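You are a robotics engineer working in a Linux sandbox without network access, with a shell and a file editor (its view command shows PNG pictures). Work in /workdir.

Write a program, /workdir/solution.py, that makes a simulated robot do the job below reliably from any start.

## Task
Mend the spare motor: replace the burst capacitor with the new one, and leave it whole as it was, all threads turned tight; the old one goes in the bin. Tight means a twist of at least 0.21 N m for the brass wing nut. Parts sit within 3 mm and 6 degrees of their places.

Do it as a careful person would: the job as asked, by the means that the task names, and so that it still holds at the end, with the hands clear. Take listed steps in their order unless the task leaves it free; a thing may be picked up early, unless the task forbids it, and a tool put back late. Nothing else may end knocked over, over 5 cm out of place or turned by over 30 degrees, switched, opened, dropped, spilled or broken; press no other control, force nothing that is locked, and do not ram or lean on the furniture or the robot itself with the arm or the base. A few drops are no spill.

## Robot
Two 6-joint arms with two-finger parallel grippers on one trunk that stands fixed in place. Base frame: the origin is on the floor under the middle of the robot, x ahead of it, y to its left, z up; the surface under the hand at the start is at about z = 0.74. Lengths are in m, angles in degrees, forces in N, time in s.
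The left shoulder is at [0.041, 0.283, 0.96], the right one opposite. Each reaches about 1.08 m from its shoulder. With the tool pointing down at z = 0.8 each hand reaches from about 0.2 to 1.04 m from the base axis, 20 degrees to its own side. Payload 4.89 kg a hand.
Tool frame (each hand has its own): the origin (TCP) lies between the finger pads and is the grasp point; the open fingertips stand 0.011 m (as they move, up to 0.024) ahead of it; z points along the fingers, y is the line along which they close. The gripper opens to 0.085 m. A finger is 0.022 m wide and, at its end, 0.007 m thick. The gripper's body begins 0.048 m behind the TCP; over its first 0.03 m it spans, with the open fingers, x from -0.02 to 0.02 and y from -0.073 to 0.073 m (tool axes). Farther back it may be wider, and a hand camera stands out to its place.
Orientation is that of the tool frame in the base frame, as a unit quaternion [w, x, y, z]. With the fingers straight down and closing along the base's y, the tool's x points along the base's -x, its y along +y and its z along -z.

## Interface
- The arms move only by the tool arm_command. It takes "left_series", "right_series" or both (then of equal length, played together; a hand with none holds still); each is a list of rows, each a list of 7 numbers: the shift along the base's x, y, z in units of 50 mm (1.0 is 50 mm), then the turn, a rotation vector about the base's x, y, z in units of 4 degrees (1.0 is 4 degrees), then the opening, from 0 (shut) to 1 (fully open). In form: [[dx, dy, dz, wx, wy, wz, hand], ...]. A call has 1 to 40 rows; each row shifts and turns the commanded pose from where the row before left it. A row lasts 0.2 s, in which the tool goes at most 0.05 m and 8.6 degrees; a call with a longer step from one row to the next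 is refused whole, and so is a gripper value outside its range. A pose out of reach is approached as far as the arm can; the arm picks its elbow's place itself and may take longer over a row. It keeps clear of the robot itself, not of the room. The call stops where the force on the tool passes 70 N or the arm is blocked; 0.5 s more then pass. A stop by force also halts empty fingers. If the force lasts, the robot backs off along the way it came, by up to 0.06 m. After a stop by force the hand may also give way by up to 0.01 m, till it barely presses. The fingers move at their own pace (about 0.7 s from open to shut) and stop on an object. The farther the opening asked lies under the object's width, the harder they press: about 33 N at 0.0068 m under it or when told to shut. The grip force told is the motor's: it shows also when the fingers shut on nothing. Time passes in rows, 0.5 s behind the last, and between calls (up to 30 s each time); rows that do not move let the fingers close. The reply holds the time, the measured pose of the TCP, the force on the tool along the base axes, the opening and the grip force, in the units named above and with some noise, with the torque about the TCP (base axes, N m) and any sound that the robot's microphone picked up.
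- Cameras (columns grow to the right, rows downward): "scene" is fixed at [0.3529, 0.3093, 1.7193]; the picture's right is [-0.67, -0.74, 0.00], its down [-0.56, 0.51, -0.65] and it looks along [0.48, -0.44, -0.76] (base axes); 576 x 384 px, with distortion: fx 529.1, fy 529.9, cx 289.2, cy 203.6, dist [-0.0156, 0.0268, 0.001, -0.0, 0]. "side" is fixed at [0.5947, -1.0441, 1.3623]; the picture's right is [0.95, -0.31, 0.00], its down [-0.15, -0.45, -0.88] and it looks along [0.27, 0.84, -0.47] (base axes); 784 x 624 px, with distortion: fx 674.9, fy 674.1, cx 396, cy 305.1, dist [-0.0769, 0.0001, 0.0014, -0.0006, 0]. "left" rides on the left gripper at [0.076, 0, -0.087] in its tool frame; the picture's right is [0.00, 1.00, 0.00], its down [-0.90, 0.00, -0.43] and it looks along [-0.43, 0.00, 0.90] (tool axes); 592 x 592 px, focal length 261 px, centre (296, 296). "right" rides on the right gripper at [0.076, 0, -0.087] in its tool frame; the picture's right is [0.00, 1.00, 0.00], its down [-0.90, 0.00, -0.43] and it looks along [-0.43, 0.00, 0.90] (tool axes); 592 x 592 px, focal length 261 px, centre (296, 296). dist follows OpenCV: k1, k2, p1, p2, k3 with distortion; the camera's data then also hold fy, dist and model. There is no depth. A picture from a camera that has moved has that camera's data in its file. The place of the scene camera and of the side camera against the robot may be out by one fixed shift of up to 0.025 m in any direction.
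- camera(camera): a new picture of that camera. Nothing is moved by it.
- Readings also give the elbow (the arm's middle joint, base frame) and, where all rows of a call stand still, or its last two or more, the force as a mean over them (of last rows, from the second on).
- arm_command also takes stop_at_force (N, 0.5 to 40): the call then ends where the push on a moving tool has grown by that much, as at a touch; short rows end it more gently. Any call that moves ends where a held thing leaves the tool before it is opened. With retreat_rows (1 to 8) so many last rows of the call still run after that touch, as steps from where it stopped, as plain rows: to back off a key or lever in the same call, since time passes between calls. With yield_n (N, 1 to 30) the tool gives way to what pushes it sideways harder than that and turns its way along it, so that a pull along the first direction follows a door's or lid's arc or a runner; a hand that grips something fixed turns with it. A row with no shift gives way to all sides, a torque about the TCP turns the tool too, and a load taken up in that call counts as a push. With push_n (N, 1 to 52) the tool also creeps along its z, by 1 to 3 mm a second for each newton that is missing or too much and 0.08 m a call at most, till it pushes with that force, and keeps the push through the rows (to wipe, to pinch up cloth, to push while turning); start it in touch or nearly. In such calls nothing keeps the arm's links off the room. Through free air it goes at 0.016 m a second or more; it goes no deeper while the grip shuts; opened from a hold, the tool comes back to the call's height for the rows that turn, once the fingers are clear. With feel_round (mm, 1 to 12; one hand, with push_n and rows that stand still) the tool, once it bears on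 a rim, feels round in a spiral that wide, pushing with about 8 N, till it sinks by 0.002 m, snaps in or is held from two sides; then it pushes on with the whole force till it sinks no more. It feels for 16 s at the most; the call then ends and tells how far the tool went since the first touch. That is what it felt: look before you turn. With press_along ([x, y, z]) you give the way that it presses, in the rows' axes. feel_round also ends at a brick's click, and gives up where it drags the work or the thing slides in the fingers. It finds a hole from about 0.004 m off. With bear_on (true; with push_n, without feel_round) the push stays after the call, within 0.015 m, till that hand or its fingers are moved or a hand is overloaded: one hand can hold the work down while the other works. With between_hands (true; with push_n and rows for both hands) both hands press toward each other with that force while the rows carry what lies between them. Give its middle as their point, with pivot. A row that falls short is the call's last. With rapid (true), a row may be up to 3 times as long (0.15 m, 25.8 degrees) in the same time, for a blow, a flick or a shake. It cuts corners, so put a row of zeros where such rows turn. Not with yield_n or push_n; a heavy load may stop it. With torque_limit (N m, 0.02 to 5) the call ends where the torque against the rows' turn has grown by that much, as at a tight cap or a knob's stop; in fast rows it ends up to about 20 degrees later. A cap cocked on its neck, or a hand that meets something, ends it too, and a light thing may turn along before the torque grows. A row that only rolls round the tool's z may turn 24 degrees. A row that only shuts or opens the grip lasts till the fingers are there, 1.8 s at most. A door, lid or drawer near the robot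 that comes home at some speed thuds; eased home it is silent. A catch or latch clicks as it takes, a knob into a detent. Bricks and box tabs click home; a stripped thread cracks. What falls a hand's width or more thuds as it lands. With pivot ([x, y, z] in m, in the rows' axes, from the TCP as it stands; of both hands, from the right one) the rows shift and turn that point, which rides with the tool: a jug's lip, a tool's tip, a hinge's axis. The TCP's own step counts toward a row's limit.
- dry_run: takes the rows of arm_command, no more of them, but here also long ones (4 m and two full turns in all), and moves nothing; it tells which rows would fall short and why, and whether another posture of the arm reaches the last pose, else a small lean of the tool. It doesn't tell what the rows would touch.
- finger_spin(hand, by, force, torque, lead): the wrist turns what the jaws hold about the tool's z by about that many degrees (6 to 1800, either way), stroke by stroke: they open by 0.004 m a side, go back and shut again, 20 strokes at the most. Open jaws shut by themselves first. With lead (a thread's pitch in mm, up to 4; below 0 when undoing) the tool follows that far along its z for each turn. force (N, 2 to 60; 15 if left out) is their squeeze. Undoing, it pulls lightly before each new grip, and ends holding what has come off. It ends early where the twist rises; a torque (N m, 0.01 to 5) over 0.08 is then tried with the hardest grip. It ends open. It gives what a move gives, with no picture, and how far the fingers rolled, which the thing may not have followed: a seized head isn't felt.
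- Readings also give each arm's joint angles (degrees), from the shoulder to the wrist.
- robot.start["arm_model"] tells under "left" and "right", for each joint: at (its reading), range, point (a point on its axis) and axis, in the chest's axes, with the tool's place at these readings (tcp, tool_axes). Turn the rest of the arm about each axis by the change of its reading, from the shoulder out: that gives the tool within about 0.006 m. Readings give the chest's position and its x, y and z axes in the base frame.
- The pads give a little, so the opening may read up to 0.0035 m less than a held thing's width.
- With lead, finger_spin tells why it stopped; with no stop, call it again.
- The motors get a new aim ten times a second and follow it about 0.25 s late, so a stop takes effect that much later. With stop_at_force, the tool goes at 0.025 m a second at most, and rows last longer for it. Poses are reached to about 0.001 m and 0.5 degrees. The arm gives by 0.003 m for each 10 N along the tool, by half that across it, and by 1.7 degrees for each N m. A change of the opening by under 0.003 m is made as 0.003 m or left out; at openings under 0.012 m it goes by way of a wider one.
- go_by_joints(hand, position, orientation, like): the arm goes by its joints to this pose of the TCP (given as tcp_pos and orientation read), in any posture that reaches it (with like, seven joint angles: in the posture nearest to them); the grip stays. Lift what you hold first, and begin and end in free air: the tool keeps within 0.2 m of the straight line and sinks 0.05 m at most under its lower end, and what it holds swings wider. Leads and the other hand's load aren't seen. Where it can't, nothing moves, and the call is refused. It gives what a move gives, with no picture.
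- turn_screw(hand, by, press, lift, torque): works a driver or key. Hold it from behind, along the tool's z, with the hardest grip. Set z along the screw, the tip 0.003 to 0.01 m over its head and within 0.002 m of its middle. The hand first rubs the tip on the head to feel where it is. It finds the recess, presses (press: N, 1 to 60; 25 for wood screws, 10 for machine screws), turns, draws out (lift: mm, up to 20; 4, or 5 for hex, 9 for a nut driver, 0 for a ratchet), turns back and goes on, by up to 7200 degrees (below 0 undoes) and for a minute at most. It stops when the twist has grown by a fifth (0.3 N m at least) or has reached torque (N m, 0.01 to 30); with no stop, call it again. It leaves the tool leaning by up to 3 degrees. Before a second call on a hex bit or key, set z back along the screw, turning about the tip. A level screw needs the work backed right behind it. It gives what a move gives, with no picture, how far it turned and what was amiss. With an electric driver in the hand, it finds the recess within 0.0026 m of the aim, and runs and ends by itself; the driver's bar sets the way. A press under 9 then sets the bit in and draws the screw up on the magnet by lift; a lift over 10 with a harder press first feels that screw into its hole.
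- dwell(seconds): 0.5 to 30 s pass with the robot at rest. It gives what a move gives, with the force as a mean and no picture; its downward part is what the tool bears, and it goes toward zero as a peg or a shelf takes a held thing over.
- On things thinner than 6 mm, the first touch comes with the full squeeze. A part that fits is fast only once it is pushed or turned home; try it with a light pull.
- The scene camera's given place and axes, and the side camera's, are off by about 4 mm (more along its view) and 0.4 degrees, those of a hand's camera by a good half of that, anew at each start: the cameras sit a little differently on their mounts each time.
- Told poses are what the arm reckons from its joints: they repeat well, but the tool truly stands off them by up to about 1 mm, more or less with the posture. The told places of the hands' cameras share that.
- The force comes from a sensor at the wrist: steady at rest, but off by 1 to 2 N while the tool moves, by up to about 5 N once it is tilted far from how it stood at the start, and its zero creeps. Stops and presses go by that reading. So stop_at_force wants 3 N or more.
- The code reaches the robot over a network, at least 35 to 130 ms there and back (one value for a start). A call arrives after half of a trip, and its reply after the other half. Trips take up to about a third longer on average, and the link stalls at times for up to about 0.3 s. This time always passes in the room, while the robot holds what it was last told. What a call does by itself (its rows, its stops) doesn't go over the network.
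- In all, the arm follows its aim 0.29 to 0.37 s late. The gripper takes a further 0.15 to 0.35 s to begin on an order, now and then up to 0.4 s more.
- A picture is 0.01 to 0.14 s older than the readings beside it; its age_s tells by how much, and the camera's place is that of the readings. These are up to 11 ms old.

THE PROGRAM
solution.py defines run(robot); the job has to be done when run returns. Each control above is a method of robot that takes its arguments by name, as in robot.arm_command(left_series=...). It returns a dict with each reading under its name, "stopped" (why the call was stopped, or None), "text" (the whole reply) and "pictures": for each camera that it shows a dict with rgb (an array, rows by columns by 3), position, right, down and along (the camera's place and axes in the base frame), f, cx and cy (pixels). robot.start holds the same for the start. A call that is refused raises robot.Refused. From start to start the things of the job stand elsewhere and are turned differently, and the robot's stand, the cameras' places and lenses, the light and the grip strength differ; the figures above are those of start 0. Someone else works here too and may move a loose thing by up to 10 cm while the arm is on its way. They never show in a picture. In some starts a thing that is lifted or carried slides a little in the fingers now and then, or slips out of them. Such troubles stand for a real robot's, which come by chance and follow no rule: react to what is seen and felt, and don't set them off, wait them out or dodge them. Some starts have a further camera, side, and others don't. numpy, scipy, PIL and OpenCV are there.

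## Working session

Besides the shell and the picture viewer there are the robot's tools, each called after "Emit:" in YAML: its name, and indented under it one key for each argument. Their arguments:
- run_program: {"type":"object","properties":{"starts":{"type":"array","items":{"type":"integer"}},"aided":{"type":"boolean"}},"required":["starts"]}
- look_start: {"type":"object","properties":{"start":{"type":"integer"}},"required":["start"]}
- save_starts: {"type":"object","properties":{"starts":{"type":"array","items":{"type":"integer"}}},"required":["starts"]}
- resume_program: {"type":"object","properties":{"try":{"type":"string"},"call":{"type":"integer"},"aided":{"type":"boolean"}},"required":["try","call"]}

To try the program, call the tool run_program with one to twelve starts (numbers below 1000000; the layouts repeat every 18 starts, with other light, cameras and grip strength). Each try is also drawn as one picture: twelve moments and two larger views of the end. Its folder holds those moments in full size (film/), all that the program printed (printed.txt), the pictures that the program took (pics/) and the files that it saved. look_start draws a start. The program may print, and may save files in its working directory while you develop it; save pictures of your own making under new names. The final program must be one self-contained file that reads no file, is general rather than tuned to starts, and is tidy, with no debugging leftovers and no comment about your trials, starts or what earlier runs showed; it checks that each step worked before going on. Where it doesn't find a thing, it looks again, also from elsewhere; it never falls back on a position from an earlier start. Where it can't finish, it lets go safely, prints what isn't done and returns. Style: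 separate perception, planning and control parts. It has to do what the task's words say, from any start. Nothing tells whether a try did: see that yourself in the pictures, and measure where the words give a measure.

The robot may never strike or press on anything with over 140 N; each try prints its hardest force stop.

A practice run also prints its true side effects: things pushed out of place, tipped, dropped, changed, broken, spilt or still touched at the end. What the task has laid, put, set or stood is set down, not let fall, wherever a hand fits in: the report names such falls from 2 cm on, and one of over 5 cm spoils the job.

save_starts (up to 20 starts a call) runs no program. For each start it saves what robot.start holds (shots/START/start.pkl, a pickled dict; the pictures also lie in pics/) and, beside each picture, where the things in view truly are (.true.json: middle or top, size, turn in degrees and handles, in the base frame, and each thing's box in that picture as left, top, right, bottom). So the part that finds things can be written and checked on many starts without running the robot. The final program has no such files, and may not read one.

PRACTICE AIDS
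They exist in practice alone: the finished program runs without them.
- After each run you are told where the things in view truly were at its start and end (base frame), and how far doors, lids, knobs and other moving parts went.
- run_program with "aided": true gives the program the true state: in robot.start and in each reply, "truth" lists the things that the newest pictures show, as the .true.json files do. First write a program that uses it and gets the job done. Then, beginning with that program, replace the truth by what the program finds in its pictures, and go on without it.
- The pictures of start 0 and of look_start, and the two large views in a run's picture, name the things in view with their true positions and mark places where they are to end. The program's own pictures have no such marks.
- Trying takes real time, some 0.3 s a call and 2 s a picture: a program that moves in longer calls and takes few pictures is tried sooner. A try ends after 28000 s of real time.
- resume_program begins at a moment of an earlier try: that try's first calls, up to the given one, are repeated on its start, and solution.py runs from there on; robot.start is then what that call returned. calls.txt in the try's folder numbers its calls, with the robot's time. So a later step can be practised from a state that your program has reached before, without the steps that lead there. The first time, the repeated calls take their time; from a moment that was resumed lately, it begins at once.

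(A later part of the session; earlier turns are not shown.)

```bash
cd /workdir && cat src/b_fit.py src/c_models.py
```

```text
# ======================================================================================
# Perception: pictures, shapes, and fitting the one to the other
# ======================================================================================

CAMERA_MOUNT = pose((0.0756, 0, -0.087)) @ spin(y=-25.5) @ spin(z=90)


def finger_tip(opening):
    """How far the fingertips stand ahead of the TCP; they draw back as the jaws open."""
    return np.interp(opening, [0, 0.02, 0.04, 0.06, 0.085], [0.024, 0.0237, 0.022, 0.0185, 0.011])


def corners(low, high):
    return np.array(list(itertools.product(*zip(low, high))), float)


def sample(image, pixels):
    """The image's values at an array of pixel positions."""
    flat = np.clip(pixels, -9, 9999).astype(np.float32).reshape(-1, 2)
    width = int(np.sqrt(len(flat))) + 1
    rows = np.zeros((width * width, 2), np.float32)
    rows[:len(flat)] = flat
    values = cv2.remap(image, rows.reshape(width, width, 2), None, cv2.INTER_LINEAR, borderMode=cv2.BORDER_REPLICATE)
    return values.reshape((-1,) + image.shape[2:])[:len(flat)].reshape(pixels.shape[:-1] + image.shape[2:])


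class View:
    """A hand camera's picture, with the poses that the hand and the camera had."""

    def __init__(self, picture, tool, mount, opening):
        self.rgb = np.ascontiguousarray(np.asarray(picture["rgb"])[:, :, :3])
        self.focal = picture["f"]
        self.centre = np.array([picture["cx"], picture["cy"]]) - 0.5
        self.size = np.array(self.rgb.shape[1::-1])
        self.tool, self.camera, self.opening = tool, tool @ mount, opening
        self.eye = place(self.camera)
        self.clear = self._clear_of_gripper()
        red, self.level, blue = cv2.split(np.log(cv2.GaussianBlur(self.rgb.astype(np.float32), (0, 0), 0.6) + 8))
        self.red, self.blue = red - self.level, blue - self.level
        self._maps = {}

    def project(self, points):
        local = (np.asarray(points) - self.eye) @ self.camera[:3, :3]
        return local[..., :2] / np.maximum(local[..., 2:], 0.005) * self.focal + self.centre

    def shows(self, pixels):
        """1 where a pixel lies in the picture and is not covered by the gripper, else 0."""
        return sample(self.clear, pixels)

    def likeness(self, pixels, colour):
        """From 0 to 1, how well the picture has that colour there."""
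        if colour not in self._maps:
            self._maps[colour] = np.clip(0.5 + colour(self.red, self.blue, self.level) / 0.12, 0, 1)
        return sample(self._maps[colour], pixels)

    def contrast(self, pixels, normals, blur):
        """The squared colour gradient across the given direction, less that along it."""
        if blur not in self._maps:
            smooth = cv2.GaussianBlur(np.log(self.rgb.astype(np.float32) + 25), (0, 0), blur)
            du, dv = (cv2.Scharr(smooth, cv2.CV_32F, *d) / 32 for d in ((1, 0), (0, 1)))
            self._maps[blur] = np.dstack([(du * du - dv * dv).mean(2), 2 * (du * dv).mean(2)])
        tensor = sample(self._maps[blur], pixels)
        nu, nv = normals[..., 0], normals[..., 1]
        return np.maximum(tensor[..., 0] * (nu * nu - nv * nv) + tensor[..., 1] * 2 * nu * nv, 0)

    def _clear_of_gripper(self):
        half, tip = self.opening / 2, finger_tip(self.opening)
        blocks = [corners((-0.02, -0.038, -0.085), (0.036, 0.038, -0.058))]
        for side in (-1, 1):
            pad = corners((-0.0115, side * (half - 0.0003), tip - 0.038), (0.0115, side * (half + 0.008), tip))
            back = corners((-0.008, side * (half + 0.007), tip - 0.038), (0.008, side * (half + 0.015), tip - 0.004))
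            joint = corners((-0.006, side * half, tip - 0.05), (0.02, side * (half + 0.03), tip - 0.036))
            root = corners((-0.006, side * 0.02, -0.085), (0.02, side * 0.075, -0.062))
            blocks += [pad, back, np.vstack([joint, root])]
        mask = np.zeros(self.size[::-1], np.uint8)
        mask[2:-2, 2:-2] = 1
        for block in blocks:
            pixels = np.clip(self.project(apply(self.tool, block)), -2000, 2000)
            cv2.fillConvexPoly(mask, cv2.convexHull(np.rint(pixels).astype(np.int32)), 0)
        return mask.astype(np.float32)


def line(a, b, step):
    """Edge points between two ends: rows of a point and a direction."""
    a, b = np.array(a, float), np.array(b, float)
    length = np.linalg.norm(b - a)
    count = max(round(length / step), 1)
    along = (np.arange(count)[:, None] + 0.5) / count
    return np.hstack([a + along * (b - a), np.tile((b - a) / length, (count, 1))])


def circle(radius, z, x=0.0, y=0.0, sides=32):
    angle = np.linspace(0, 2 * np.pi, sides, endpoint=False)
    return np.c_[x + radius * np.cos(angle), y + radius * np.sin(angle), np.full(sides, z)]


def lathe(*profile, **options):
    """The corners of a round body, from (radius, height) pairs."""
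    return np.vstack([circle(radius, z, **options) for radius, z in profile])


def bevelled(low, high, bevel):
    """The corners of a box whose edges are cut off."""
    return np.vstack([corners(low + inset, high - inset) for inset in bevel * (1 - np.eye(3))])


def loop(points):
    return list(zip(points, np.roll(points, -1, 0)))


class Solid:
    """A convex body, given by its corners."""

    def __init__(self, points, step):
        hull = ConvexHull(points)
        self.planes = np.unique(hull.equations.round(7), axis=0)
        rows = []
        for face, neighbours in enumerate(hull.neighbors):
            for k, other in enumerate(neighbours):
                normals = hull.equations[[face, other], :3]
                if face < other and normals[0] @ normals[1] < 0.9999:
                    edge = line(*hull.points[np.delete(hull.simplices[face], k)], step)
                    rows.append(np.hstack([edge, np.tile(normals.ravel(), (len(edge), 1))]))
        self.edges, self.first, self.second = np.split(np.vstack(rows), [6, 9], axis=1)
        self.sharp = (self.first * self.second).sum(1) < 0.5

    def edges_from(self, eye):
        """Its outline and the sharp edges that face the eye."""
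        first, second = (((eye - self.edges[:, :3]) * normal).sum(1) > 0 for normal in (self.first, self.second))
        return self.edges[(first != second) | (first & self.sharp)]

    def hides(self, points, eye):
        outside = points @ self.planes[:, :3].T + self.planes[:, 3] + 0.1 * MM
        nearing = -(eye - points) @ self.planes[:, :3].T
        cuts = outside / np.where(np.abs(nearing) < 1e-12, 1e-12, nearing)
        return np.where(nearing >= 0, cuts, 0).max(1).clip(0) < np.where(nearing < 0, cuts, 1).min(1)


class Shape:
    """How a part looks: convex solids, lines drawn on them, and points that show its colour.

    All sizes are given in mm; step is the spacing of the points along the edges.
    """

    def __init__(self, solids, marks=(), core=(), step=1.5):
        self.solids = [Solid(np.array(points) * MM, step * MM) for points in solids]
        self.corners = np.vstack([np.zeros((0, 3)), *solids]) * MM
        self.marks = np.vstack([np.zeros((0, 6))] + [line(*np.array(ends) * MM, step * MM) for ends in marks])
        self.core = np.array(core, float).reshape(-1, 3) * MM

    def edges_from(self, eye):
        edges = np.vstack([self.marks] + [solid.edges_from(eye) for solid in self.solids])
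        for solid in self.solids:
            edges = edges[~solid.hides(edges[:, :3], eye)]
        return edges


def edge_pixels(view, edges, where):
    """Pixels and unit normals of edge points, for one pose or a stack of poses."""
    turned = np.swapaxes(where[..., :3, :3], -1, -2)
    points = edges[:, :3] @ turned + where[..., None, :3, 3]
    pixels = view.project(points)
    along = view.project(points + 0.1 * MM * edges[:, 3:] @ turned) - pixels
    along /= np.linalg.norm(along, axis=-1, keepdims=True) + 1e-9
    return pixels, np.stack([-along[..., 1], along[..., 0]], -1)


def edge_strength(contrast, blur):
    """From 0 on a plain surface to 1 on a clear edge."""
    return contrast / (contrast + (0.045 / (blur + 0.4)) ** 2)


def nearest_edges(view, pixels, normals, spread, blur=0.7):
    """For each of a shape's edge points: how far across it the picture's edge lies, and how surely."""
    offsets = np.arange(-np.ceil(2 * spread) - 1, np.ceil(2 * spread) + 1.1, 0.5)
    contrast = view.contrast(pixels[:, None] + offsets[:, None] * normals[:, None], normals[:, None], blur)
    before, here, after = np.sqrt(contrast[:, :-2]), np.sqrt(contrast[:, 1:-1]), np.sqrt(contrast[:, 2:])
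    peak = (here >= before) & (here > after)
    across = offsets[1:-1] + peak * 0.25 * (after - before) / np.maximum(2 * here - before - after, 1e-9)
    weight = peak * edge_strength(contrast[:, 1:-1], blur) * np.exp(-0.5 * (across / spread) ** 2)
    total = weight.sum(1)
    return (weight * across).sum(1) / (total + 1e-9), np.minimum(total, 1)


def fit_edges(shape, views, guess, slack, frame=None, reach=2.0, masked=True):
    """Pull a pose onto the pictures' edges. Returns it, and the share of the edges that were found.

    slack is how far it is expected to be off along and about the axes of the frame (its own, if
    none is given), and reach how many pixels that makes.
    """
    frame = guess if frame is None else frame
    slack = np.array(slack, float)
    free = np.flatnonzero(slack)

    def moved(change):
        return frame @ shift(*change[:3]) @ spin(*change[3:]) @ inverse(frame) @ guess

    change, found = np.zeros(6), 0.0
    for spread in [*np.geomspace(reach, 0.8, 7), 0.8, 0.8]:
        where = moved(change)
        probes = np.array([moved(change + 0.01 * slack * (np.arange(6) == k)) for k in free])
        normal, right = np.eye(len(free)), -change[free] / slack[free]
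        hits = []
        for view in views:
            edges = shape.edges_from(apply(inverse(where), view.eye))
            if masked:
                edges = edges[view.shows(edge_pixels(view, edges, where)[0]) > 0.9]
            if len(edges) < 5:
                continue
            pixels, normals = edge_pixels(view, edges, where)
            miss, trust = nearest_edges(view, pixels, normals, spread)
            slopes = 100 * ((edge_pixels(view, edges, probes)[0] - pixels) * normals).sum(-1)
            normal += (slopes * trust) @ slopes.T
            right += (slopes * trust) @ miss
            hits.append(trust)
        if not hits:
            return guess, 0.0
        change[free] += np.linalg.solve(normal, right) * slack[free]
        found = float(np.concatenate(hits).mean())
    return moved(change), found


def grid(spans, step):
    """Offsets in three directions, up to these spans."""
    axes = [np.arange(-round(span / step), round(span / step) + 1) * step for span in spans]
    return np.stack(np.meshgrid(*axes, indexing="ij"), -1).reshape(-1, 3)


def edge_match(shape, views, where, offsets, blur, masked=True):
    """How well the shape lies on the pictures' edges, shifted by each of the offsets."""
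    middle = shift(*offsets.mean(0)) @ where
    total, count, whole = np.zeros(len(offsets)), np.zeros(len(offsets)), 0
    for view in views:
        edges = shape.edges_from(apply(inverse(middle), view.eye))
        edges = edges[::len(edges) // 120 + 1]
        normals = edge_pixels(view, edges, middle)[1]
        pixels = view.project(apply(where, edges[:, :3]) + offsets[:, None])
        shown = view.shows(pixels) if masked else np.ones(pixels.shape[:2])
        total += (edge_strength(view.contrast(pixels, normals, blur), blur / 3) * shown).sum(1)
        count += shown.sum(1)
        whole = max(whole, len(edges))
    return total / (count + 0.1 * whole + 1)


def colour_match(shape, colour, views, where, offsets):
    """How much of the shape has the colour in the pictures, shifted by each of the offsets."""
    points = apply(where, shape.core) + offsets[:, None]
    total, count = np.zeros(len(offsets)), np.zeros(len(offsets))
    for view in views:
        pixels = view.project(points)
        shown = view.shows(pixels)
        total += (view.likeness(pixels, colour) * shown).sum(1)
        count += shown.sum(1)
    return total / np.maximum(count, 0.4 * len(shape.core))

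# ======================================================================================
# Perception: what the parts look like
# ======================================================================================

PAD_LINES = [((-10.7, 42.6, -20), (-10.7, 42.6, 7)), ((-7, 42.6, 10.7), (7, 42.6, 10.7)),
             ((10.7, 44.2, -25), (10.7, 44.2, 7)), ((10.7, 49.6, -25), (10.7, 49.6, 7)),
             ((10.7, 44, 8), (10.7, 49, 8)), ((10.7, 45, -26.25), (10.7, 49.5, -26.25))]
OPEN_PADS = Shape([], [np.array(ends) * (1, side, 1) for ends in PAD_LINES for side in (-1, 1)], step=0.8)

WING = [(4, 2), (11, 4.4), (14.5, 14.8), (12.8, 17.4), (11.5, 17.6), (8.5, 16.5), (4.7, 7)]
NUT_SHAPE = Shape(
    solids=[lathe((6.5, 0), (6.5, 7.7), sides=24)]
    + [[(side * x, y, z) for x, z in WING for y in (-1.5, 1.5)] for side in (-1, 1)],
    marks=loop(circle(3.2, 7.7, sides=16)),
    core=[*circle(4.8, 6, sides=8), *((side * x, 0, z) for side in (-1, 1) for x, z in ((8, 6), (10, 10), (12, 14)))],
    step=1)
HOOD_SHAPE = Shape(
    solids=[corners((-31.8, -73.8, 34), (32, 73.8, 42)), corners((-32, -73.8, 0), (-29, 73.8, 41.8)),
            *(corners((-31.8, side * 71, 0), (31.8, side * 74, 41.8)) for side in (-1, 1)),
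            lathe((8.4, 42), (8.4, 50)), lathe((11.8, 50), (11.8, 63.5), (9, 66.3))],
    marks=loop(circle(3.6, 42, y=-56, sides=12)) + loop(circle(3.6, 42, y=56, sides=12))
    + loop([(-32, -35.6, 7.7), (-32, 35.6, 7.7), (-32, 35.6, 28.8), (-32, -35.6, 28.8)]),
    core=list(itertools.product((-26, 26), (-68, -42, 42, 68), (8, 39))), step=2)
TERMINAL_SHAPE = Shape(
    solids=[bevelled((-5.2, -6, 0), (5.2, 6, 26), 1.3), lathe((2.6, 5), (2.6, 10), x=6, sides=12)[:, ::-1]],
    core=[*itertools.product((-3.3, 3.3), (-4, 4), (2.5, 9, 16, 23)), (8, 0, 6), (12, 0, 6)], step=1)
CAPACITOR_SHAPE = Shape(
    solids=[lathe((21, 0), (22.5, 2), (22.5, 86), (19.6, 88)), corners((-26.1, -2.8, 3.3), (-22, 2.8, 26.6)),
            corners((-0.4, 9, 88), (0.4, 15, 96.5)), corners((-0.4, -15, 88), (0.4, -9, 96.5))],
    marks=loop(circle(17.2, 88, sides=64)), core=lathe((17, 8), (17, 45), (17, 84), sides=6))
BIN_SHAPE = Shape(
    solids=[[(a * (x + dx), b * (y + dy), z) for x, y, z in ((71, 61, 0), (75, 65, 50))
             for dx, dy in ((0, -9), (-2.6, -2.6), (-9, 0)) for a in (-1, 1) for b in (-1, 1)]],
    core=list(itertools.product((-64, -30, 30, 64), (-54, 0, 54), (10, 46))), step=4)


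# Colours are functions of log(red / green), log(blue / green) and log(green), positive where they apply.

def brass(red, blue, level):
    return np.minimum(-blue - 0.33, 0.55 - red)


def green(red, blue, level):
    return -red - 0.12


def black(red, blue, level):
    return np.maximum(0.24 - (red - blue), (4.0 - level) / 4)


def dark(red, blue, level):
    return (4.5 - level) / 4


def grey(red, blue, level):
    return 0.17 - (red - blue)


def grey_or_rust(red, blue, level):
    return np.maximum(black(red, blue, level), -blue - 0.25)


def yellow(red, blue, level):
    return -blue - 0.55


def hood_paint(red, blue, level):
    return np.maximum(np.minimum(0.05 - red, -0.03 - red - blue), yellow(red, blue, level))


def bin_paint(red, blue, level):
    return red - 0.47


# A mark is a coloured patch that tells one side of a part from the opposite one.
Mark = namedtuple("Mark", "points normal colour")
HOOD_LABEL = Mark(grid((0, 0.03, 0.006), 0.006) + (-0.032, 0, 0.018), (-1, 0, 0), yellow)
CAPACITOR_LID = Mark(grid((0.01, 0.01, 0), 0.005) + (0, 0, 0.088), (0, 0, 1), dark)

# period is the turn after which a part looks the same, turn and step tell how finely to search
# for it, and falls are the ways in which it can lie when it has fallen over.
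Look = namedtuple("Look", "shape colour period turn step falls mark", defaults=[(), None])
NUT_LOOK = Look(NUT_SHAPE, brass, 180, 6, MM,
                [spin(x=90) @ spin(z=roll) for roll in (0, -20, 20)] + [spin(x=117)])
HOOD_LOOK = Look(HOOD_SHAPE, hood_paint, 360, 4, 2.5 * MM,
                 [spin(y=angle) for angle in (-133, -90, 90, 133)] + [spin(x=-90), spin(x=90)], HOOD_LABEL)
GREEN_TERMINAL_LOOK = Look(TERMINAL_SHAPE, green, 360, 20, 1.2 * MM)
BLACK_TERMINAL_LOOK = GREEN_TERMINAL_LOOK._replace(colour=black)
NEW_CAPACITOR_LOOK = Look(CAPACITOR_SHAPE, grey, 360, 360, 1.5 * MM, [spin(y=90)], CAPACITOR_LID)
OLD_CAPACITOR_LOOK = NEW_CAPACITOR_LOOK._replace(colour=grey_or_rust)
BIN_LOOK = Look(BIN_SHAPE, bin_paint, 180, 5, 3 * MM)
```

```bash
cd /workdir && cat src/d_find.py src/f_hand.py
```

```text
# ======================================================================================
# Perception: finding things
# ======================================================================================

def find_mount(view):
    """How the camera really sits on the hand, from where the open fingers show; None if unclear."""
    offsets = grid((6 * MM, 6 * MM, 8 * MM), 0.8 * MM) @ view.tool[:3, :3].T
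    scores = edge_match(OPEN_PADS, [view], view.tool, offsets, 1.2, masked=False)
    guess = shift(*offsets[np.argmax(scores)]) @ view.tool
    found, share = fit_edges(OPEN_PADS, [view], guess, (2 * MM,) * 3 + (0.25,) * 3, view.camera, masked=False)
    return inverse(found) @ view.camera if share > 0.55 else None


def middle_of(look):
    return (look.shape.corners.min(0) + look.shape.corners.max(0)) / 2 * (0, 0, 1)


def resting(look, turn, point):
    """The pose of a part that is turned so and rests with its middle over this point."""
    over = apply(turn, middle_of(look))
    return shift(point[0] - over[0], point[1] - over[1], point[2] - apply(turn, look.shape.corners)[:, 2].min()) @ turn


def turned_about(look, where, span):
    """Poses turned about the vertical, by up to span either way."""
    span = min(span, look.period / 2 - 1e-6)
    count = int(span / look.turn)
    pivot = shift(*apply(where, middle_of(look)))
    return [pivot @ spin(z=k * look.turn) @ inverse(pivot) @ where for k in range(-count, count + 1)]


def likely_places(look, views, guesses, spans, count):
    """The shifts, within these spans, that take the guesses to patches of the part's colour."""
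    step = 2 * look.step
    offsets = grid((*spans, 0), step)
    match = np.max([colour_match(look.shape, look.colour, views, where, offsets)
                    for where in guesses[::len(guesses) // 6 + 1]], 0).reshape(2 * round(spans[0] / step) + 1, -1)
    size = np.ptp(look.shape.corners[:, :2], axis=0).mean()
    peaks = (cv2.GaussianBlur(match, (0, 0), 0.08 * size / step) - cv2.GaussianBlur(match, (0, 0), 0.6 * size / step)).ravel()
    places = []
    while len(places) < count and peaks.max() > 0.08:
        places.append(offsets[np.argmax(peaks)])
        peaks[np.linalg.norm(offsets - places[-1], axis=1) < 0.6 * size] = 0
    return places


def search(look, views, guesses, offsets, slack, axes=None):
    """The pose that suits the pictures best, from among the guesses and these shifts of them, and its score.

    slack is for fit_edges, about the part's middle and in the base axes, or else in those given.
    """
    shape, core = look.shape, apply(guesses[0], look.shape.core) + offsets.mean(0)
    views = [view for view in views if view.shows(view.project(core)).mean() > 0.3]
    if not views:
        return None, 0.0
    pixels_per_step = max(look.step * view.focal / np.linalg.norm(view.eye - core.mean(0)) for view in views)
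    blur = 1.2 if pixels_per_step < 2.4 else 2.0
    colours = np.array([colour_match(shape, look.colour, views, where, offsets) for where in guesses])
    ranked = []
    for k in np.argsort(-colours.max(1))[:120]:
        likely = colours[k] >= 0.7 * colours.max()
        if likely.any():
            scores = edge_match(shape, views, guesses[k], offsets[likely], blur) * colours[k][likely]
            ranked.append((scores.max(), k, shift(*offsets[likely][np.argmax(scores)]) @ guesses[k]))
    results = []
    for _, _, start in sorted(ranked, reverse=True)[:5]:
        where, share = fit_edges(shape, views, start, slack, pose(apply(start, middle_of(look)), axes), 1.5 * blur)
        results.append((where, share * colour_match(shape, look.colour, views, where, np.zeros((1, 3)))[0]))
    return max(results, key=lambda result: result[1])


def search_level(look, views, guesses, spans, slack, wanted=lambda where: True):
    """As search, for guesses that may be shifted sideways within these spans; wanted may rule out poses."""
    near = 8 * look.step
    places = likely_places(look, views, guesses, spans, 6) if max(spans) > near else []
    around = grid((*np.minimum(spans, near), 0), look.step)
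    results = [search(look, views, guesses, around + offset, slack) for offset in places or [np.zeros(3)]]
    return max([(None, 0.0)] + [result for result in results if result[1] and wanted(result[0])], key=lambda result: result[1])


def turned_to_key(views, capacitor):
    """The capacitor's pose, turned about its axis to where its dark key rib and its tabs show.

    Also tells by how much that is likelier than the opposite way round.
    """
    tabs = CAPACITOR_SHAPE.solids[2:]
    rib = np.array([(-0.0248, 0, z) for z in np.linspace(0.007, 0.023, 5)])
    options = np.array([capacitor @ spin(z=yaw) for yaw in np.arange(0, 360, 2.0)])
    votes = np.zeros(len(options))
    for view in views:
        eyes = [apply(inverse(where), view.eye) for where in options]
        pixels = view.project(np.array([apply(where, rib) for where in options]))
        facing = np.array([-(eye[0] + 0.0225) / np.hypot(eye[0] + 0.0225, eye[1]) for eye in eyes])
        level = sample(view.level, pixels)
        darker = np.minimum(np.roll(level, 9, 0), np.roll(level, -9, 0)) - level
        votes += np.clip(2 * facing, 0, 1) * (np.clip(darker / 0.25 - 0.7, -0.7, 2) * view.shows(pixels)).mean(1)
        for k, (where, eye) in enumerate(zip(options, eyes)):
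            pixels, normals = edge_pixels(view, np.vstack([tab.edges_from(eye) for tab in tabs]), where)
            votes[k] += 2 * (edge_strength(view.contrast(pixels, normals, 0.7), 0.7) * view.shows(pixels)).mean()
    best = np.argmax(votes)
    return options[best], votes[best] - np.roll(votes, len(votes) // 2 - best + 2)[:5].max()


def turned_to_mark(look, view, where):
    """A part's pose, turned about to where its mark shows, from a picture of that side or the opposite one."""
    pivot = shift(*apply(where, middle_of(look)))
    near, far = sorted((where, pivot @ spin(z=180) @ inverse(pivot) @ where),
                       key=lambda option: -apply(inverse(option), view.eye) @ look.mark.normal)
    return near if view.likeness(view.project(apply(near, look.mark.points)), look.mark.colour).mean() > 0.5 else far


def find_unit(views):
    """The unit's pose, from its hood, anywhere in front of the robot; None if it does not show."""
    guesses = turned_about(HOOD_LOOK, shift(0.75, 0, TABLE_HEIGHT + HOOD_SEAT), 60)
    hood, score = search_level(HOOD_LOOK, views, guesses, (0.3, 0.6), (5 * MM, 5 * MM, 5 * MM, 0, 0, 3))
    return raised(hood, -HOOD_SEAT) if score > 0.37 else None


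def adjusted(thing, views, span, turn, rise=0.0):
    """A thing's pose, if it is still within a small span, turn and rise of where it was; else None."""
    look = thing.look
    offsets = grid((span, span, rise), look.step)
    slack = (2 * MM, 2 * MM, rise / 2, 0, 0, min(turn / 2, 4))
    where, score = search(look, views, turned_about(look, thing.pose, turn), offsets, slack)
    return where if score > 0.27 else None


def on_its_seat(thing, views):
    """The pose and score of a thing that sits on its seat, all the way down or not."""
    look, depth = thing.look, thing.part.depth
    offsets = grid((look.step, look.step, depth / 2), look.step) + (0, 0, depth / 2)
    guesses = turned_about(look, thing.home, 180 if thing.part is NUT else 0)
    return search(look, views, guesses, offsets, (MM, MM, 2 * MM, 0, 0, 4 if thing.part is NUT else 1))


def attitudes(thing, fallen):
    """The ways in which a loose thing may be turned: as it is set down, or after a fall."""
    look = thing.look
    if thing.part is TERMINAL:
        yaws, rolls, pitches = ((range(-60, 61, 20), range(-90, 91, 18), range(-90, 91, 18)) if fallen
                                else ((0, -20, 20), (0, -15, 15), range(-60, 31, 15)))
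        return [spin(z=heading(thing.home) + yaw - 15 * thing.side) @ spin(roll, pitch)
                for yaw in yaws for roll in rolls for pitch in pitches if np.hypot(roll, pitch) <= 100]
    if not fallen:
        return turned_about(look, np.eye(4), 180)
    return [spin(z=yaw) @ turn for turn in look.falls for yaw in np.arange(0, 360, min(1.5 * look.turn, 8))]


def find_loose(thing, views, bench, centre, spans, fallen=False):
    """The pose and score of a thing that rests on the table or another level surface, about that centre."""
    look = thing.look
    sway = 10 if fallen or thing.astray or thing.part is TERMINAL else 0
    slack = (3 * MM, 3 * MM, 0.7 * MM if sway else 0.3 * MM, sway, sway, 5)
    turns = attitudes(thing, fallen)
    results = [(None, 0.0)]
    for level in bench.levels(thing, centre, spans) if turns else ():
        guesses = [resting(look, turn, (*centre[:2], level)) for turn in turns]
        results.append(search_level(look, views, guesses, spans, slack, lambda where: bench.can_rest(thing, where, level)))
    return max(results, key=lambda result: result[1])


def find(thing, views, bench, centre, spans):
    """Where a thing is, within these spans of the centre; None if it does not show there."""
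    results = [find_loose(thing, views, bench, centre, spans)]
    if bench.seat_is_open(thing) and (np.abs(place(thing.home) - centre)[:2] < np.add(spans, 0.02)).all():
        results.append(on_its_seat(thing, views))
    if thing.astray or max(score for _, score in results) < 0.35:
        where, score = find_loose(thing, views, bench, centre, spans, fallen=True)
        results.append((where, score - 0.03))
    where, score = max(results, key=lambda result: result[1])
    return where if score > 0.3 else None


def held(load, view):
    """How a load lies in the fingers now. It can sink between the pads, and a tall one shows a swing."""
    look, part, axes = load.thing.look, load.thing.part, view.tool[:3, :3]
    guesses = turned_about(look, view.tool @ load.grip, 24 if part is NUT else 0)
    swing, roll = 12 if part in (HOOD, CAPACITOR) else 0, 0 if part is TERMINAL else 3
    where, score = search(look, [view], guesses, np.zeros((1, 3)), (0.15 * MM, 0.1 * MM, 0.3 * MM, 0, 0, roll), axes)
    pads = view.tool @ shift(z=part.grip_depth)
    swings = [pads @ spin(y=angle) @ inverse(pads) @ guess for angle in range(-swing, swing + 1, 2) for guess in guesses]
    sinks = np.outer(np.arange(-2, 15) * MM, axes @ (-axes[2] * (1, 0, 1)))
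    slid, slid_score = search(look, [view], swings, sinks, (0.15 * MM, 0.1 * MM, MM, 0, swing / 12, roll), axes)
    if slid_score > 1.15 * score + 0.03:
        where, score = slid, slid_score
    return inverse(view.tool) @ where if score > 0.22 else load.grip


class FreeTable:
    """A map of the bare table top around the unit, up to the table's front edge.

    back is the foot of whatever stands behind it on the right.
    """

    CELL = 5 * MM

    def __init__(self, views, unit):
        self.corner = unit @ shift(-0.35, -0.6)
        rows, columns = np.mgrid[:100, :240]
        points = apply(self.corner, np.dstack([rows, columns, 0 * rows]) * self.CELL)
        before_board = (rows >= 44) & (rows < 58) & (np.abs(columns - 120) < 80)
        wood, steps, seen = (np.zeros(rows.shape) for _ in range(3))
        for view in views:
            pixels = view.project(points)
            shown = view.shows(pixels) > 0.9
            if shown[before_board].mean() > 0.2:
                tone = np.dstack([cv2.medianBlur(sample(image, pixels), 3) for image in (view.red, view.blue, view.level)])
                wood += shown & (np.abs(tone - np.median(tone[before_board & shown], axis=0)) < (0.06, 0.07, 0.7)).all(-1)
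                both = shown & np.roll(shown, 2, 0)
                steps += both * (np.abs(tone - np.roll(tone, 2, 0)).clip(0, (0.03, 0.03, 0.2)) @ (2, 2, 1))
                seen += both
        steps /= np.maximum(seen, 1)
        lines = [row + slope * (columns[0] - 120) for row in range(3, 52) for slope in np.arange(-0.6, 0.6, 0.005)]
        front = max(lines, key=lambda line: steps[np.rint(line).clip(0, 99).astype(int), columns[0]].mean())
        bare = np.pad((wood > 0) & (rows > front - 1), 1)
        self.distance = cv2.distanceTransform(bare.astype(np.uint8), cv2.DIST_L2, 5)[1:-1, 1:-1] * self.CELL
        self.back = self.corner @ shift(x=np.median((rows * (self.distance > 0))[:, 20:76].max(0)) * self.CELL, y=0.1)

    def room(self, points):
        """How far the points keep from the border of the bare table, at the least."""
        cells = apply(inverse(self.corner), points)[:, 1::-1] / self.CELL
        return float(sample(self.distance, cells).min()) - self.CELL
# ======================================================================================
# Control: one hand
# ======================================================================================

class Hand:
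    """Moves one arm and keeps its latest readings."""

    def __init__(self, robot, side):
        self.robot, self.side = robot, side
        self.reach = Reach(robot.start, side)
        self.reading = robot.start
        self.aim = self.pose
        self.opening = FULL_OPENING
        self.mount = CAMERA_MOUNT
        self.load = None
        self.heard = []

    @property
    def pose(self):
        w, x, y, z = self.reading[self.side + "_orientation"]
        return pose(self.reading[self.side + "_tcp_pos"], Rotation.from_quat([x, y, z, w]).as_matrix())

    @property
    def width(self):
        return self.reading[self.side + "_width"]

    @property
    def twist(self):
        return self.reading[self.side + "_moment"][2]

    @property
    def is_empty(self):
        """Whether the jaws have shut on nothing."""
        return self.width < MM

    def holds(self, part):
        return -3 * MM < self.width - part.width < 2 * MM

    def carry(self, thing, grip):
        self.load = Load(thing, grip)
        thing.pose = self.pose @ grip

    def tool_for(self, where):
        """The hand's pose that puts its load there."""
        return where @ inverse(self.load.grip)

    def look(self):
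        picture = self.robot.camera(camera=self.side)["pictures"][self.side]
        axes = np.array([picture["right"], picture["down"], picture["along"]]).T
        turn = Rotation.from_matrix(axes @ CAMERA_MOUNT[:3, :3].T).as_matrix()
        return View(picture, pose(place(self.pose), turn), self.mount, self.width)

    def play(self, steps, rest=0, **options):
        """Run through steps, one a row, then stand for some rows. Returns why it stopped, if it did.

        A step is a pose for the hand or an opening for the jaws.
        """
        steps = list(steps) + [None] * rest
        for start in range(0, len(steps), 40):
            stopped = self._command(steps[start:start + 40], **options)
            if stopped and "left the tool" in stopped:
                self._command([None] * 4)
            if self.load:
                self.carry(*self.load)
                if self.is_empty:
                    raise Trouble(f"the {self.load.thing.name} slipped out of the fingers")
            if stopped:
                return stopped
        return None

    def _command(self, steps, **options):
        rows = [self._row(step) for step in steps]
        self.reading = self.robot.arm_command(**{self.side + "_series": rows}, **options)
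        self.heard += [text[6:].strip() for text in self.reading["text"].split("\n") if text.startswith("heard:")]
        if self.reading["stopped"] or "push_n" in options:
            self.aim = self.pose
        return self.reading["stopped"]

    def _row(self, step):
        before = self.aim
        if isinstance(step, np.ndarray):
            self.aim = step
        elif step is not None:
            self.opening = step
        turn = Rotation.from_matrix(self.aim[:3, :3] @ before[:3, :3].T).as_rotvec(degrees=True)
        way = (place(self.aim) - place(before)) / 0.05
        return [float(value) for value in (*way, *turn / 4, self.opening / FULL_OPENING)]

    def move(self, *stops, stride=0.012, last_stride=None, rest=2, **options):
        """Go through some poses, by stride a row; last_stride is for the way to the last of them."""
        poses = [self.aim]
        for stop in stops:
            poses += self.reach.between(poses[-1], stop, last_stride if last_stride and stop is stops[-1] else stride, 8)
        return self.play(poses[1:], rest, **options)

    def go(self, *stops, **options):
        """As move, where nothing should stop the hand."""
        stopped = self.move(*stops, **options)
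        if stopped:
            raise Trouble(f"the {self.side} hand was {stopped}")

    def creep(self, target, force=8.0):
        """Go gently to a pose close to other things, and take out what is left of the way."""
        self.go(target, stride=5 * MM, stop_at_force=force)
        for _ in range(2):
            distance, angle = gap(self.pose, target)
            if distance < 0.7 * MM and angle < 0.5:
                break
            self.aim = self.pose
            self.go(target)

    def lower(self, depth, force=4.0):
        """Go straight down until something is touched; tells whether it was."""
        return bool(self.move(raised(self.aim, -depth), stride=3 * MM, rest=0, stop_at_force=force))

    def back_off(self):
        self.aim = self.pose
        self.move(backed_off(self.aim, 0.012), self.reach.eased(backed_off(self.aim, 0.04)))

    def comes_free(self):
        """Whether the load follows a light pull; if it does not, the hand goes back."""
        level = self.pose[2, 3]
        self.move(raised(self.aim, 3 * MM))
        if self.pose[2, 3] - level > 2 * MM:
            return True
        self.play([raised(self.aim, -3 * MM)])
        return False

    def rolled(self, angle, rate=22.5, pitch=0.0):
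        """The steps of a turn about the load's axis, counter-clockwise as seen from above."""
        count = int(np.ceil(abs(angle) / rate))
        axis = shift(*place(self.load.grip)[:2])
        return [raised(self.aim @ axis @ spin(z=-done) @ inverse(axis), done * pitch / 360)
                for done in np.arange(1, count + 1) * angle / count]

    def press(self, force, feel=None):
        """Push straight down; with feel, search that far around for the way in."""
        options = {"feel_round": feel / MM} if feel else {}
        return self.play([], 3 if feel else 10, push_n=force, press_along=[0, 0, -1], **options)

    def set_jaws(self, opening):
        self.play([opening], 1)
```

```bash
cd /workdir && cat src/g_work.py
```

```text
# ======================================================================================
# Control: looking for things, taking and placing them
# ======================================================================================

class Worker:
    """Handles the things on the bench, with one hand at a time."""

    def __init__(self, robot):
        self.hands = {side: Hand(robot, side) for side in ("left", "right")}
        self.reaches = {side: hand.reach for side, hand in self.hands.items()}
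        self.hand = self.hands["right"]
        self.bench = None

    # ---- getting about ----

    def use(self, side):
        """Make this the working hand, with the other one out of its way."""
        if side != self.hand.side:
            self.withdraw()
            self.hand = self.hands[side]
        return self.hand

    def use_nearest(self, point):
        return self.use(max(self.reaches, key=lambda side: self.reaches[side].spare(tool_down(point))))

    def withdraw(self):
        goal = rest_pose(self.hand.reach)
        if gap(self.hand.pose, goal)[0] > 0.02:
            self.travel(goal)

    def travel(self, goal, opening=FULL_OPENING):
        """Take the hand, and its load if it has one, to a pose in free air."""
        hand = self.hand
        if gap(hand.aim, hand.pose)[0] > 1.2 * MM:
            hand.aim = hand.pose
        if self.bench is None:
            stops = [goal]
        elif hand.load:
            stops = self.bench.route(hand.reach, hand.aim, goal, hand.width, hand.load)
        else:
            stops = self.bench.route(hand.reach, hand.aim, goal, max(opening, hand.opening))
            hand.opening = opening
        hand.go(*stops, stride=0.025 if hand.load else 0.04, last_stride=0.012 if self.bench else None)

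    # ---- looking ----

    def calibrate(self):
        """Measure how the camera sits on the working hand, against other backgrounds if need be."""
        for yaw in (30, -30, 0):
            mount = find_mount(self.hand.look())
            if mount is not None:
                self.hand.mount = mount
                return
            self.travel(rest_pose(self.hand.reach) @ spin(z=yaw))

    def views_of(self, point, distance, yaws, aside=12.0):
        """Pictures of a point, with the hand turned to each of these yaws."""
        hand, views = self.use_nearest(point), []
        for yaw in yaws:
            self.travel((self.bench.viewpoint if self.bench else viewpoint)(hand.reach, point, distance, yaw, aside))
            views.append(hand.look())
        return views

    def overview(self, yaw=0.0):
        """Pictures of the table around the unit, from high up."""
        spots = ((-0.04, -0.27, 0), (-0.08, -0.08, 0), (-0.08, 0.16, 0), (-0.02, 0.32, 0))
        return [view for spot in apply(self.bench.unit, spots) for view in self.views_of(spot, 0.44, [yaw], 18)]

    def look_around(self, thing):
        """Find a thing roughly, anywhere on the table."""
        for yaw in (0, 60, -60):
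            where = find(thing, self.overview(yaw), self.bench, place(self.bench.unit), (0.3, 0.55))
            if where is not None:
                return where
        raise Trouble(f"the {thing.name} is not to be seen")

    def examine(self, thing):
        """Measure a thing's pose from close by; if it is not where it was, look farther afield."""
        for _ in range(3):
            if thing.pose is None:
                thing.pose = self.look_around(thing)
            top = apply(thing.pose, middle_of(thing.look)) + (0, 0, 0.4 * thing.part.blocks[0].high[2])
            views = self.views_of(top, 0.19, (-70 * thing.side, 0) if thing.part is TERMINAL else (60, -60))
            where = find(thing, views, self.bench, top, (0.015, 0.015))
            if where is not None:
                thing.pose = where
                return self.tell_sides_apart(thing)
            where = find(thing, views, self.bench, top, (0.13, 0.13))
            thing.pose = self.look_around(thing) if where is None else where
        raise Trouble(f"the {thing.name} does not show clearly")

    def tell_sides_apart(self, thing):
        """If a loose thing has its mark on a side, look at that side to learn which way round it is."""
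        mark = thing.look.mark
        if mark is None or thing.at_home:
            return
        x, y, z = thing.pose[:3, :3] @ mark.normal
        if abs(z) < 0.4:
            yaw = wrap(np.degrees(np.arctan2(y, x)), 180)
            view, = self.views_of(apply(thing.pose, middle_of(thing.look)), 0.22, [yaw], -6)
            thing.pose = turned_to_mark(thing.look, view, thing.pose)

    def check_seated(self, thing):
        self.examine(thing)
        if not thing.is_seated:
            raise Trouble(f"the {thing.name} is not down on its seat")

    # ---- taking ----

    def take(self, thing, goals):
        """Grip a thing so that it can go to one of the goals, (cost, pose) pairs. Returns that goal."""
        plan = self.bench.choose_grasp(self.reaches, thing, goals)
        if plan is None:
            raise Trouble(f"no hand can take the {thing.name} there")
        side, grasp, goal = plan
        self.grip(thing, side, grasp, lambda hand: hand.holds(thing.part))
        return goal

    def grip(self, thing, side, grasp, has_it):
        """Close a hand on a thing, after a last look from just above it."""
        hand, part = self.use(side), thing.part
        self.travel(hand.reach.eased(backed_off(gripped_pose(thing) @ grasp, part.hover)), part.opening)
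        thing.astray = True
        if not (thing.at_home and part in (TERMINAL, CAPACITOR)):
            seen = adjusted(thing, [hand.look()], 4 * MM, 6)
            if seen is None:
                raise Trouble(f"the {thing.name} is not where it was")
            thing.pose = seen
        where = gripped_pose(thing)
        hand.go(hand.reach.eased(backed_off(where @ grasp, 0.02), 2 * MM))
        hand.creep(where @ grasp, 6)
        hand.set_jaws(0)
        if not has_it(hand):
            hand.set_jaws(part.opening)
            raise Trouble(f"the jaws missed the {thing.name}")
        grip = inverse(hand.pose) @ where
        hand.carry(thing, shift(y=-(grip @ grasp)[1, 3]) @ grip)
        thing.astray = False

    def lift(self):
        """Draw the load straight up until it is free."""
        hand, thing = self.hand, self.hand.load.thing
        hand.go(hand.reach.eased(raised(hand.aim, self.bench.lift(thing, thing.pose)), MM), stride=4 * MM)

    # ---- placing ----

    def bring(self, where, height):
        """Carry the load to that height over a pose. Returns a picture taken there."""
        hand, thing = self.hand, self.hand.load.thing
        above = hand.reach.eased(raised(hand.tool_for(where), height + 8 * MM))
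        if thing.part is TERMINAL:
            hand.go(*(hand.reach.eased(hand.tool_for(p)) for p in self.bench.lead_route(thing, where)), above)
        else:
            self.travel(above)
        view, grip = hand.look(), hand.load.grip
        hand.carry(thing, held(hand.load, view))
        if has_slid(grip, hand.load) and np.isinf(self.bench.grasp_cost(hand.reach, thing, inverse(hand.load.grip), where)):
            raise Trouble(f"the {thing.name} slid in the fingers")
        hand.creep(raised(hand.tool_for(where), height))
        return view

    def let_go(self):
        thing, self.hand.load = self.hand.load.thing, None
        self.hand.set_jaws(thing.part.opening)
        self.hand.back_off()

    def set_down(self, where):
        thing = self.hand.load.thing
        self.bring(where, 0.015)
        if not self.hand.lower(0.032):
            raise Trouble(f"the {thing.name} did not come down on its place")
        self.let_go()
        thing.pose, thing.astray = raised(thing.pose, where[2, 3] - thing.pose[2, 3]), tilt(where) > 1

    def park(self):
        """Set the load down on a free place, as nearly upright as the hand can turn it."""
        thing, grip = self.hand.load
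        where = self.bench.free_place(self.hand.reach, thing, inverse(grip))[1]
        if where is None:
            raise Trouble(f"there is no free place for the {thing.name}")
        self.set_down(where)

    def move_aside(self, thing):
        """Take a thing as it lies, and park it."""
        plan = self.bench.choose_pinch(self.reaches, thing)
        if plan is None:
            raise Trouble(f"no hand can get at the {thing.name}")
        self.grip(thing, *plan, lambda hand: not hand.is_empty)
        self.lift()
        self.park()

    def make_ready(self, thing, goals):
        """Examine a thing, and see to it that it stands where a hand can take it to one of the goals."""
        for _ in range(5):
            self.examine(thing)
            if thing.at_home or not thing.has_fallen and self.bench.choose_grasp(self.reaches, thing, goals):
                return
            self.move_aside(thing)
        raise Trouble(f"the {thing.name} does not stay upright")

    def insert(self, seat, force, turns=(0, 0, 0)):
        """Lower the load onto its seat, feeling for the way in; each new try is turned as given."""
        hand, thing = self.hand, self.hand.load.thing
        for turn in turns:
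            self.lift()
            self.bring(seat @ spin(z=turn), thing.part.depth + 5 * MM)
            hand.lower(thing.height + 3 * MM, force)
            if not thing.has_entered:
                hand.press(8, feel=4 * MM)
                hand.lower(thing.height + 3 * MM, force)
            if thing.has_entered:
                return
        raise Trouble(f"the {thing.name} did not find its seat")

    # ---- after a trouble ----

    def recover(self):
        """Get the working hand empty and into free air, setting down what it still holds."""
        hand = self.hand
        hand.aim = hand.pose
        if hand.load and hand.is_empty:
            thing, hand.load = hand.load.thing, None
            thing.pose, thing.astray = self.bench.beneath(thing), True
        if not hand.load:
            hand.back_off()
        elif hand.load.thing.has_entered:
            self.let_go()
        else:
            self.lift()
            hand.carry(hand.load.thing, held(hand.load, hand.look()))
            self.park()

    def leave(self):
        """Take the hand clear; a load that found no place is first lowered onto what is beneath it."""
        if self.hand.load:
            if not self.hand.is_empty:
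                self.hand.lower(self.hand.pose[2, 3] - self.bench.table_z)
            self.let_go()
        self.withdraw()
```

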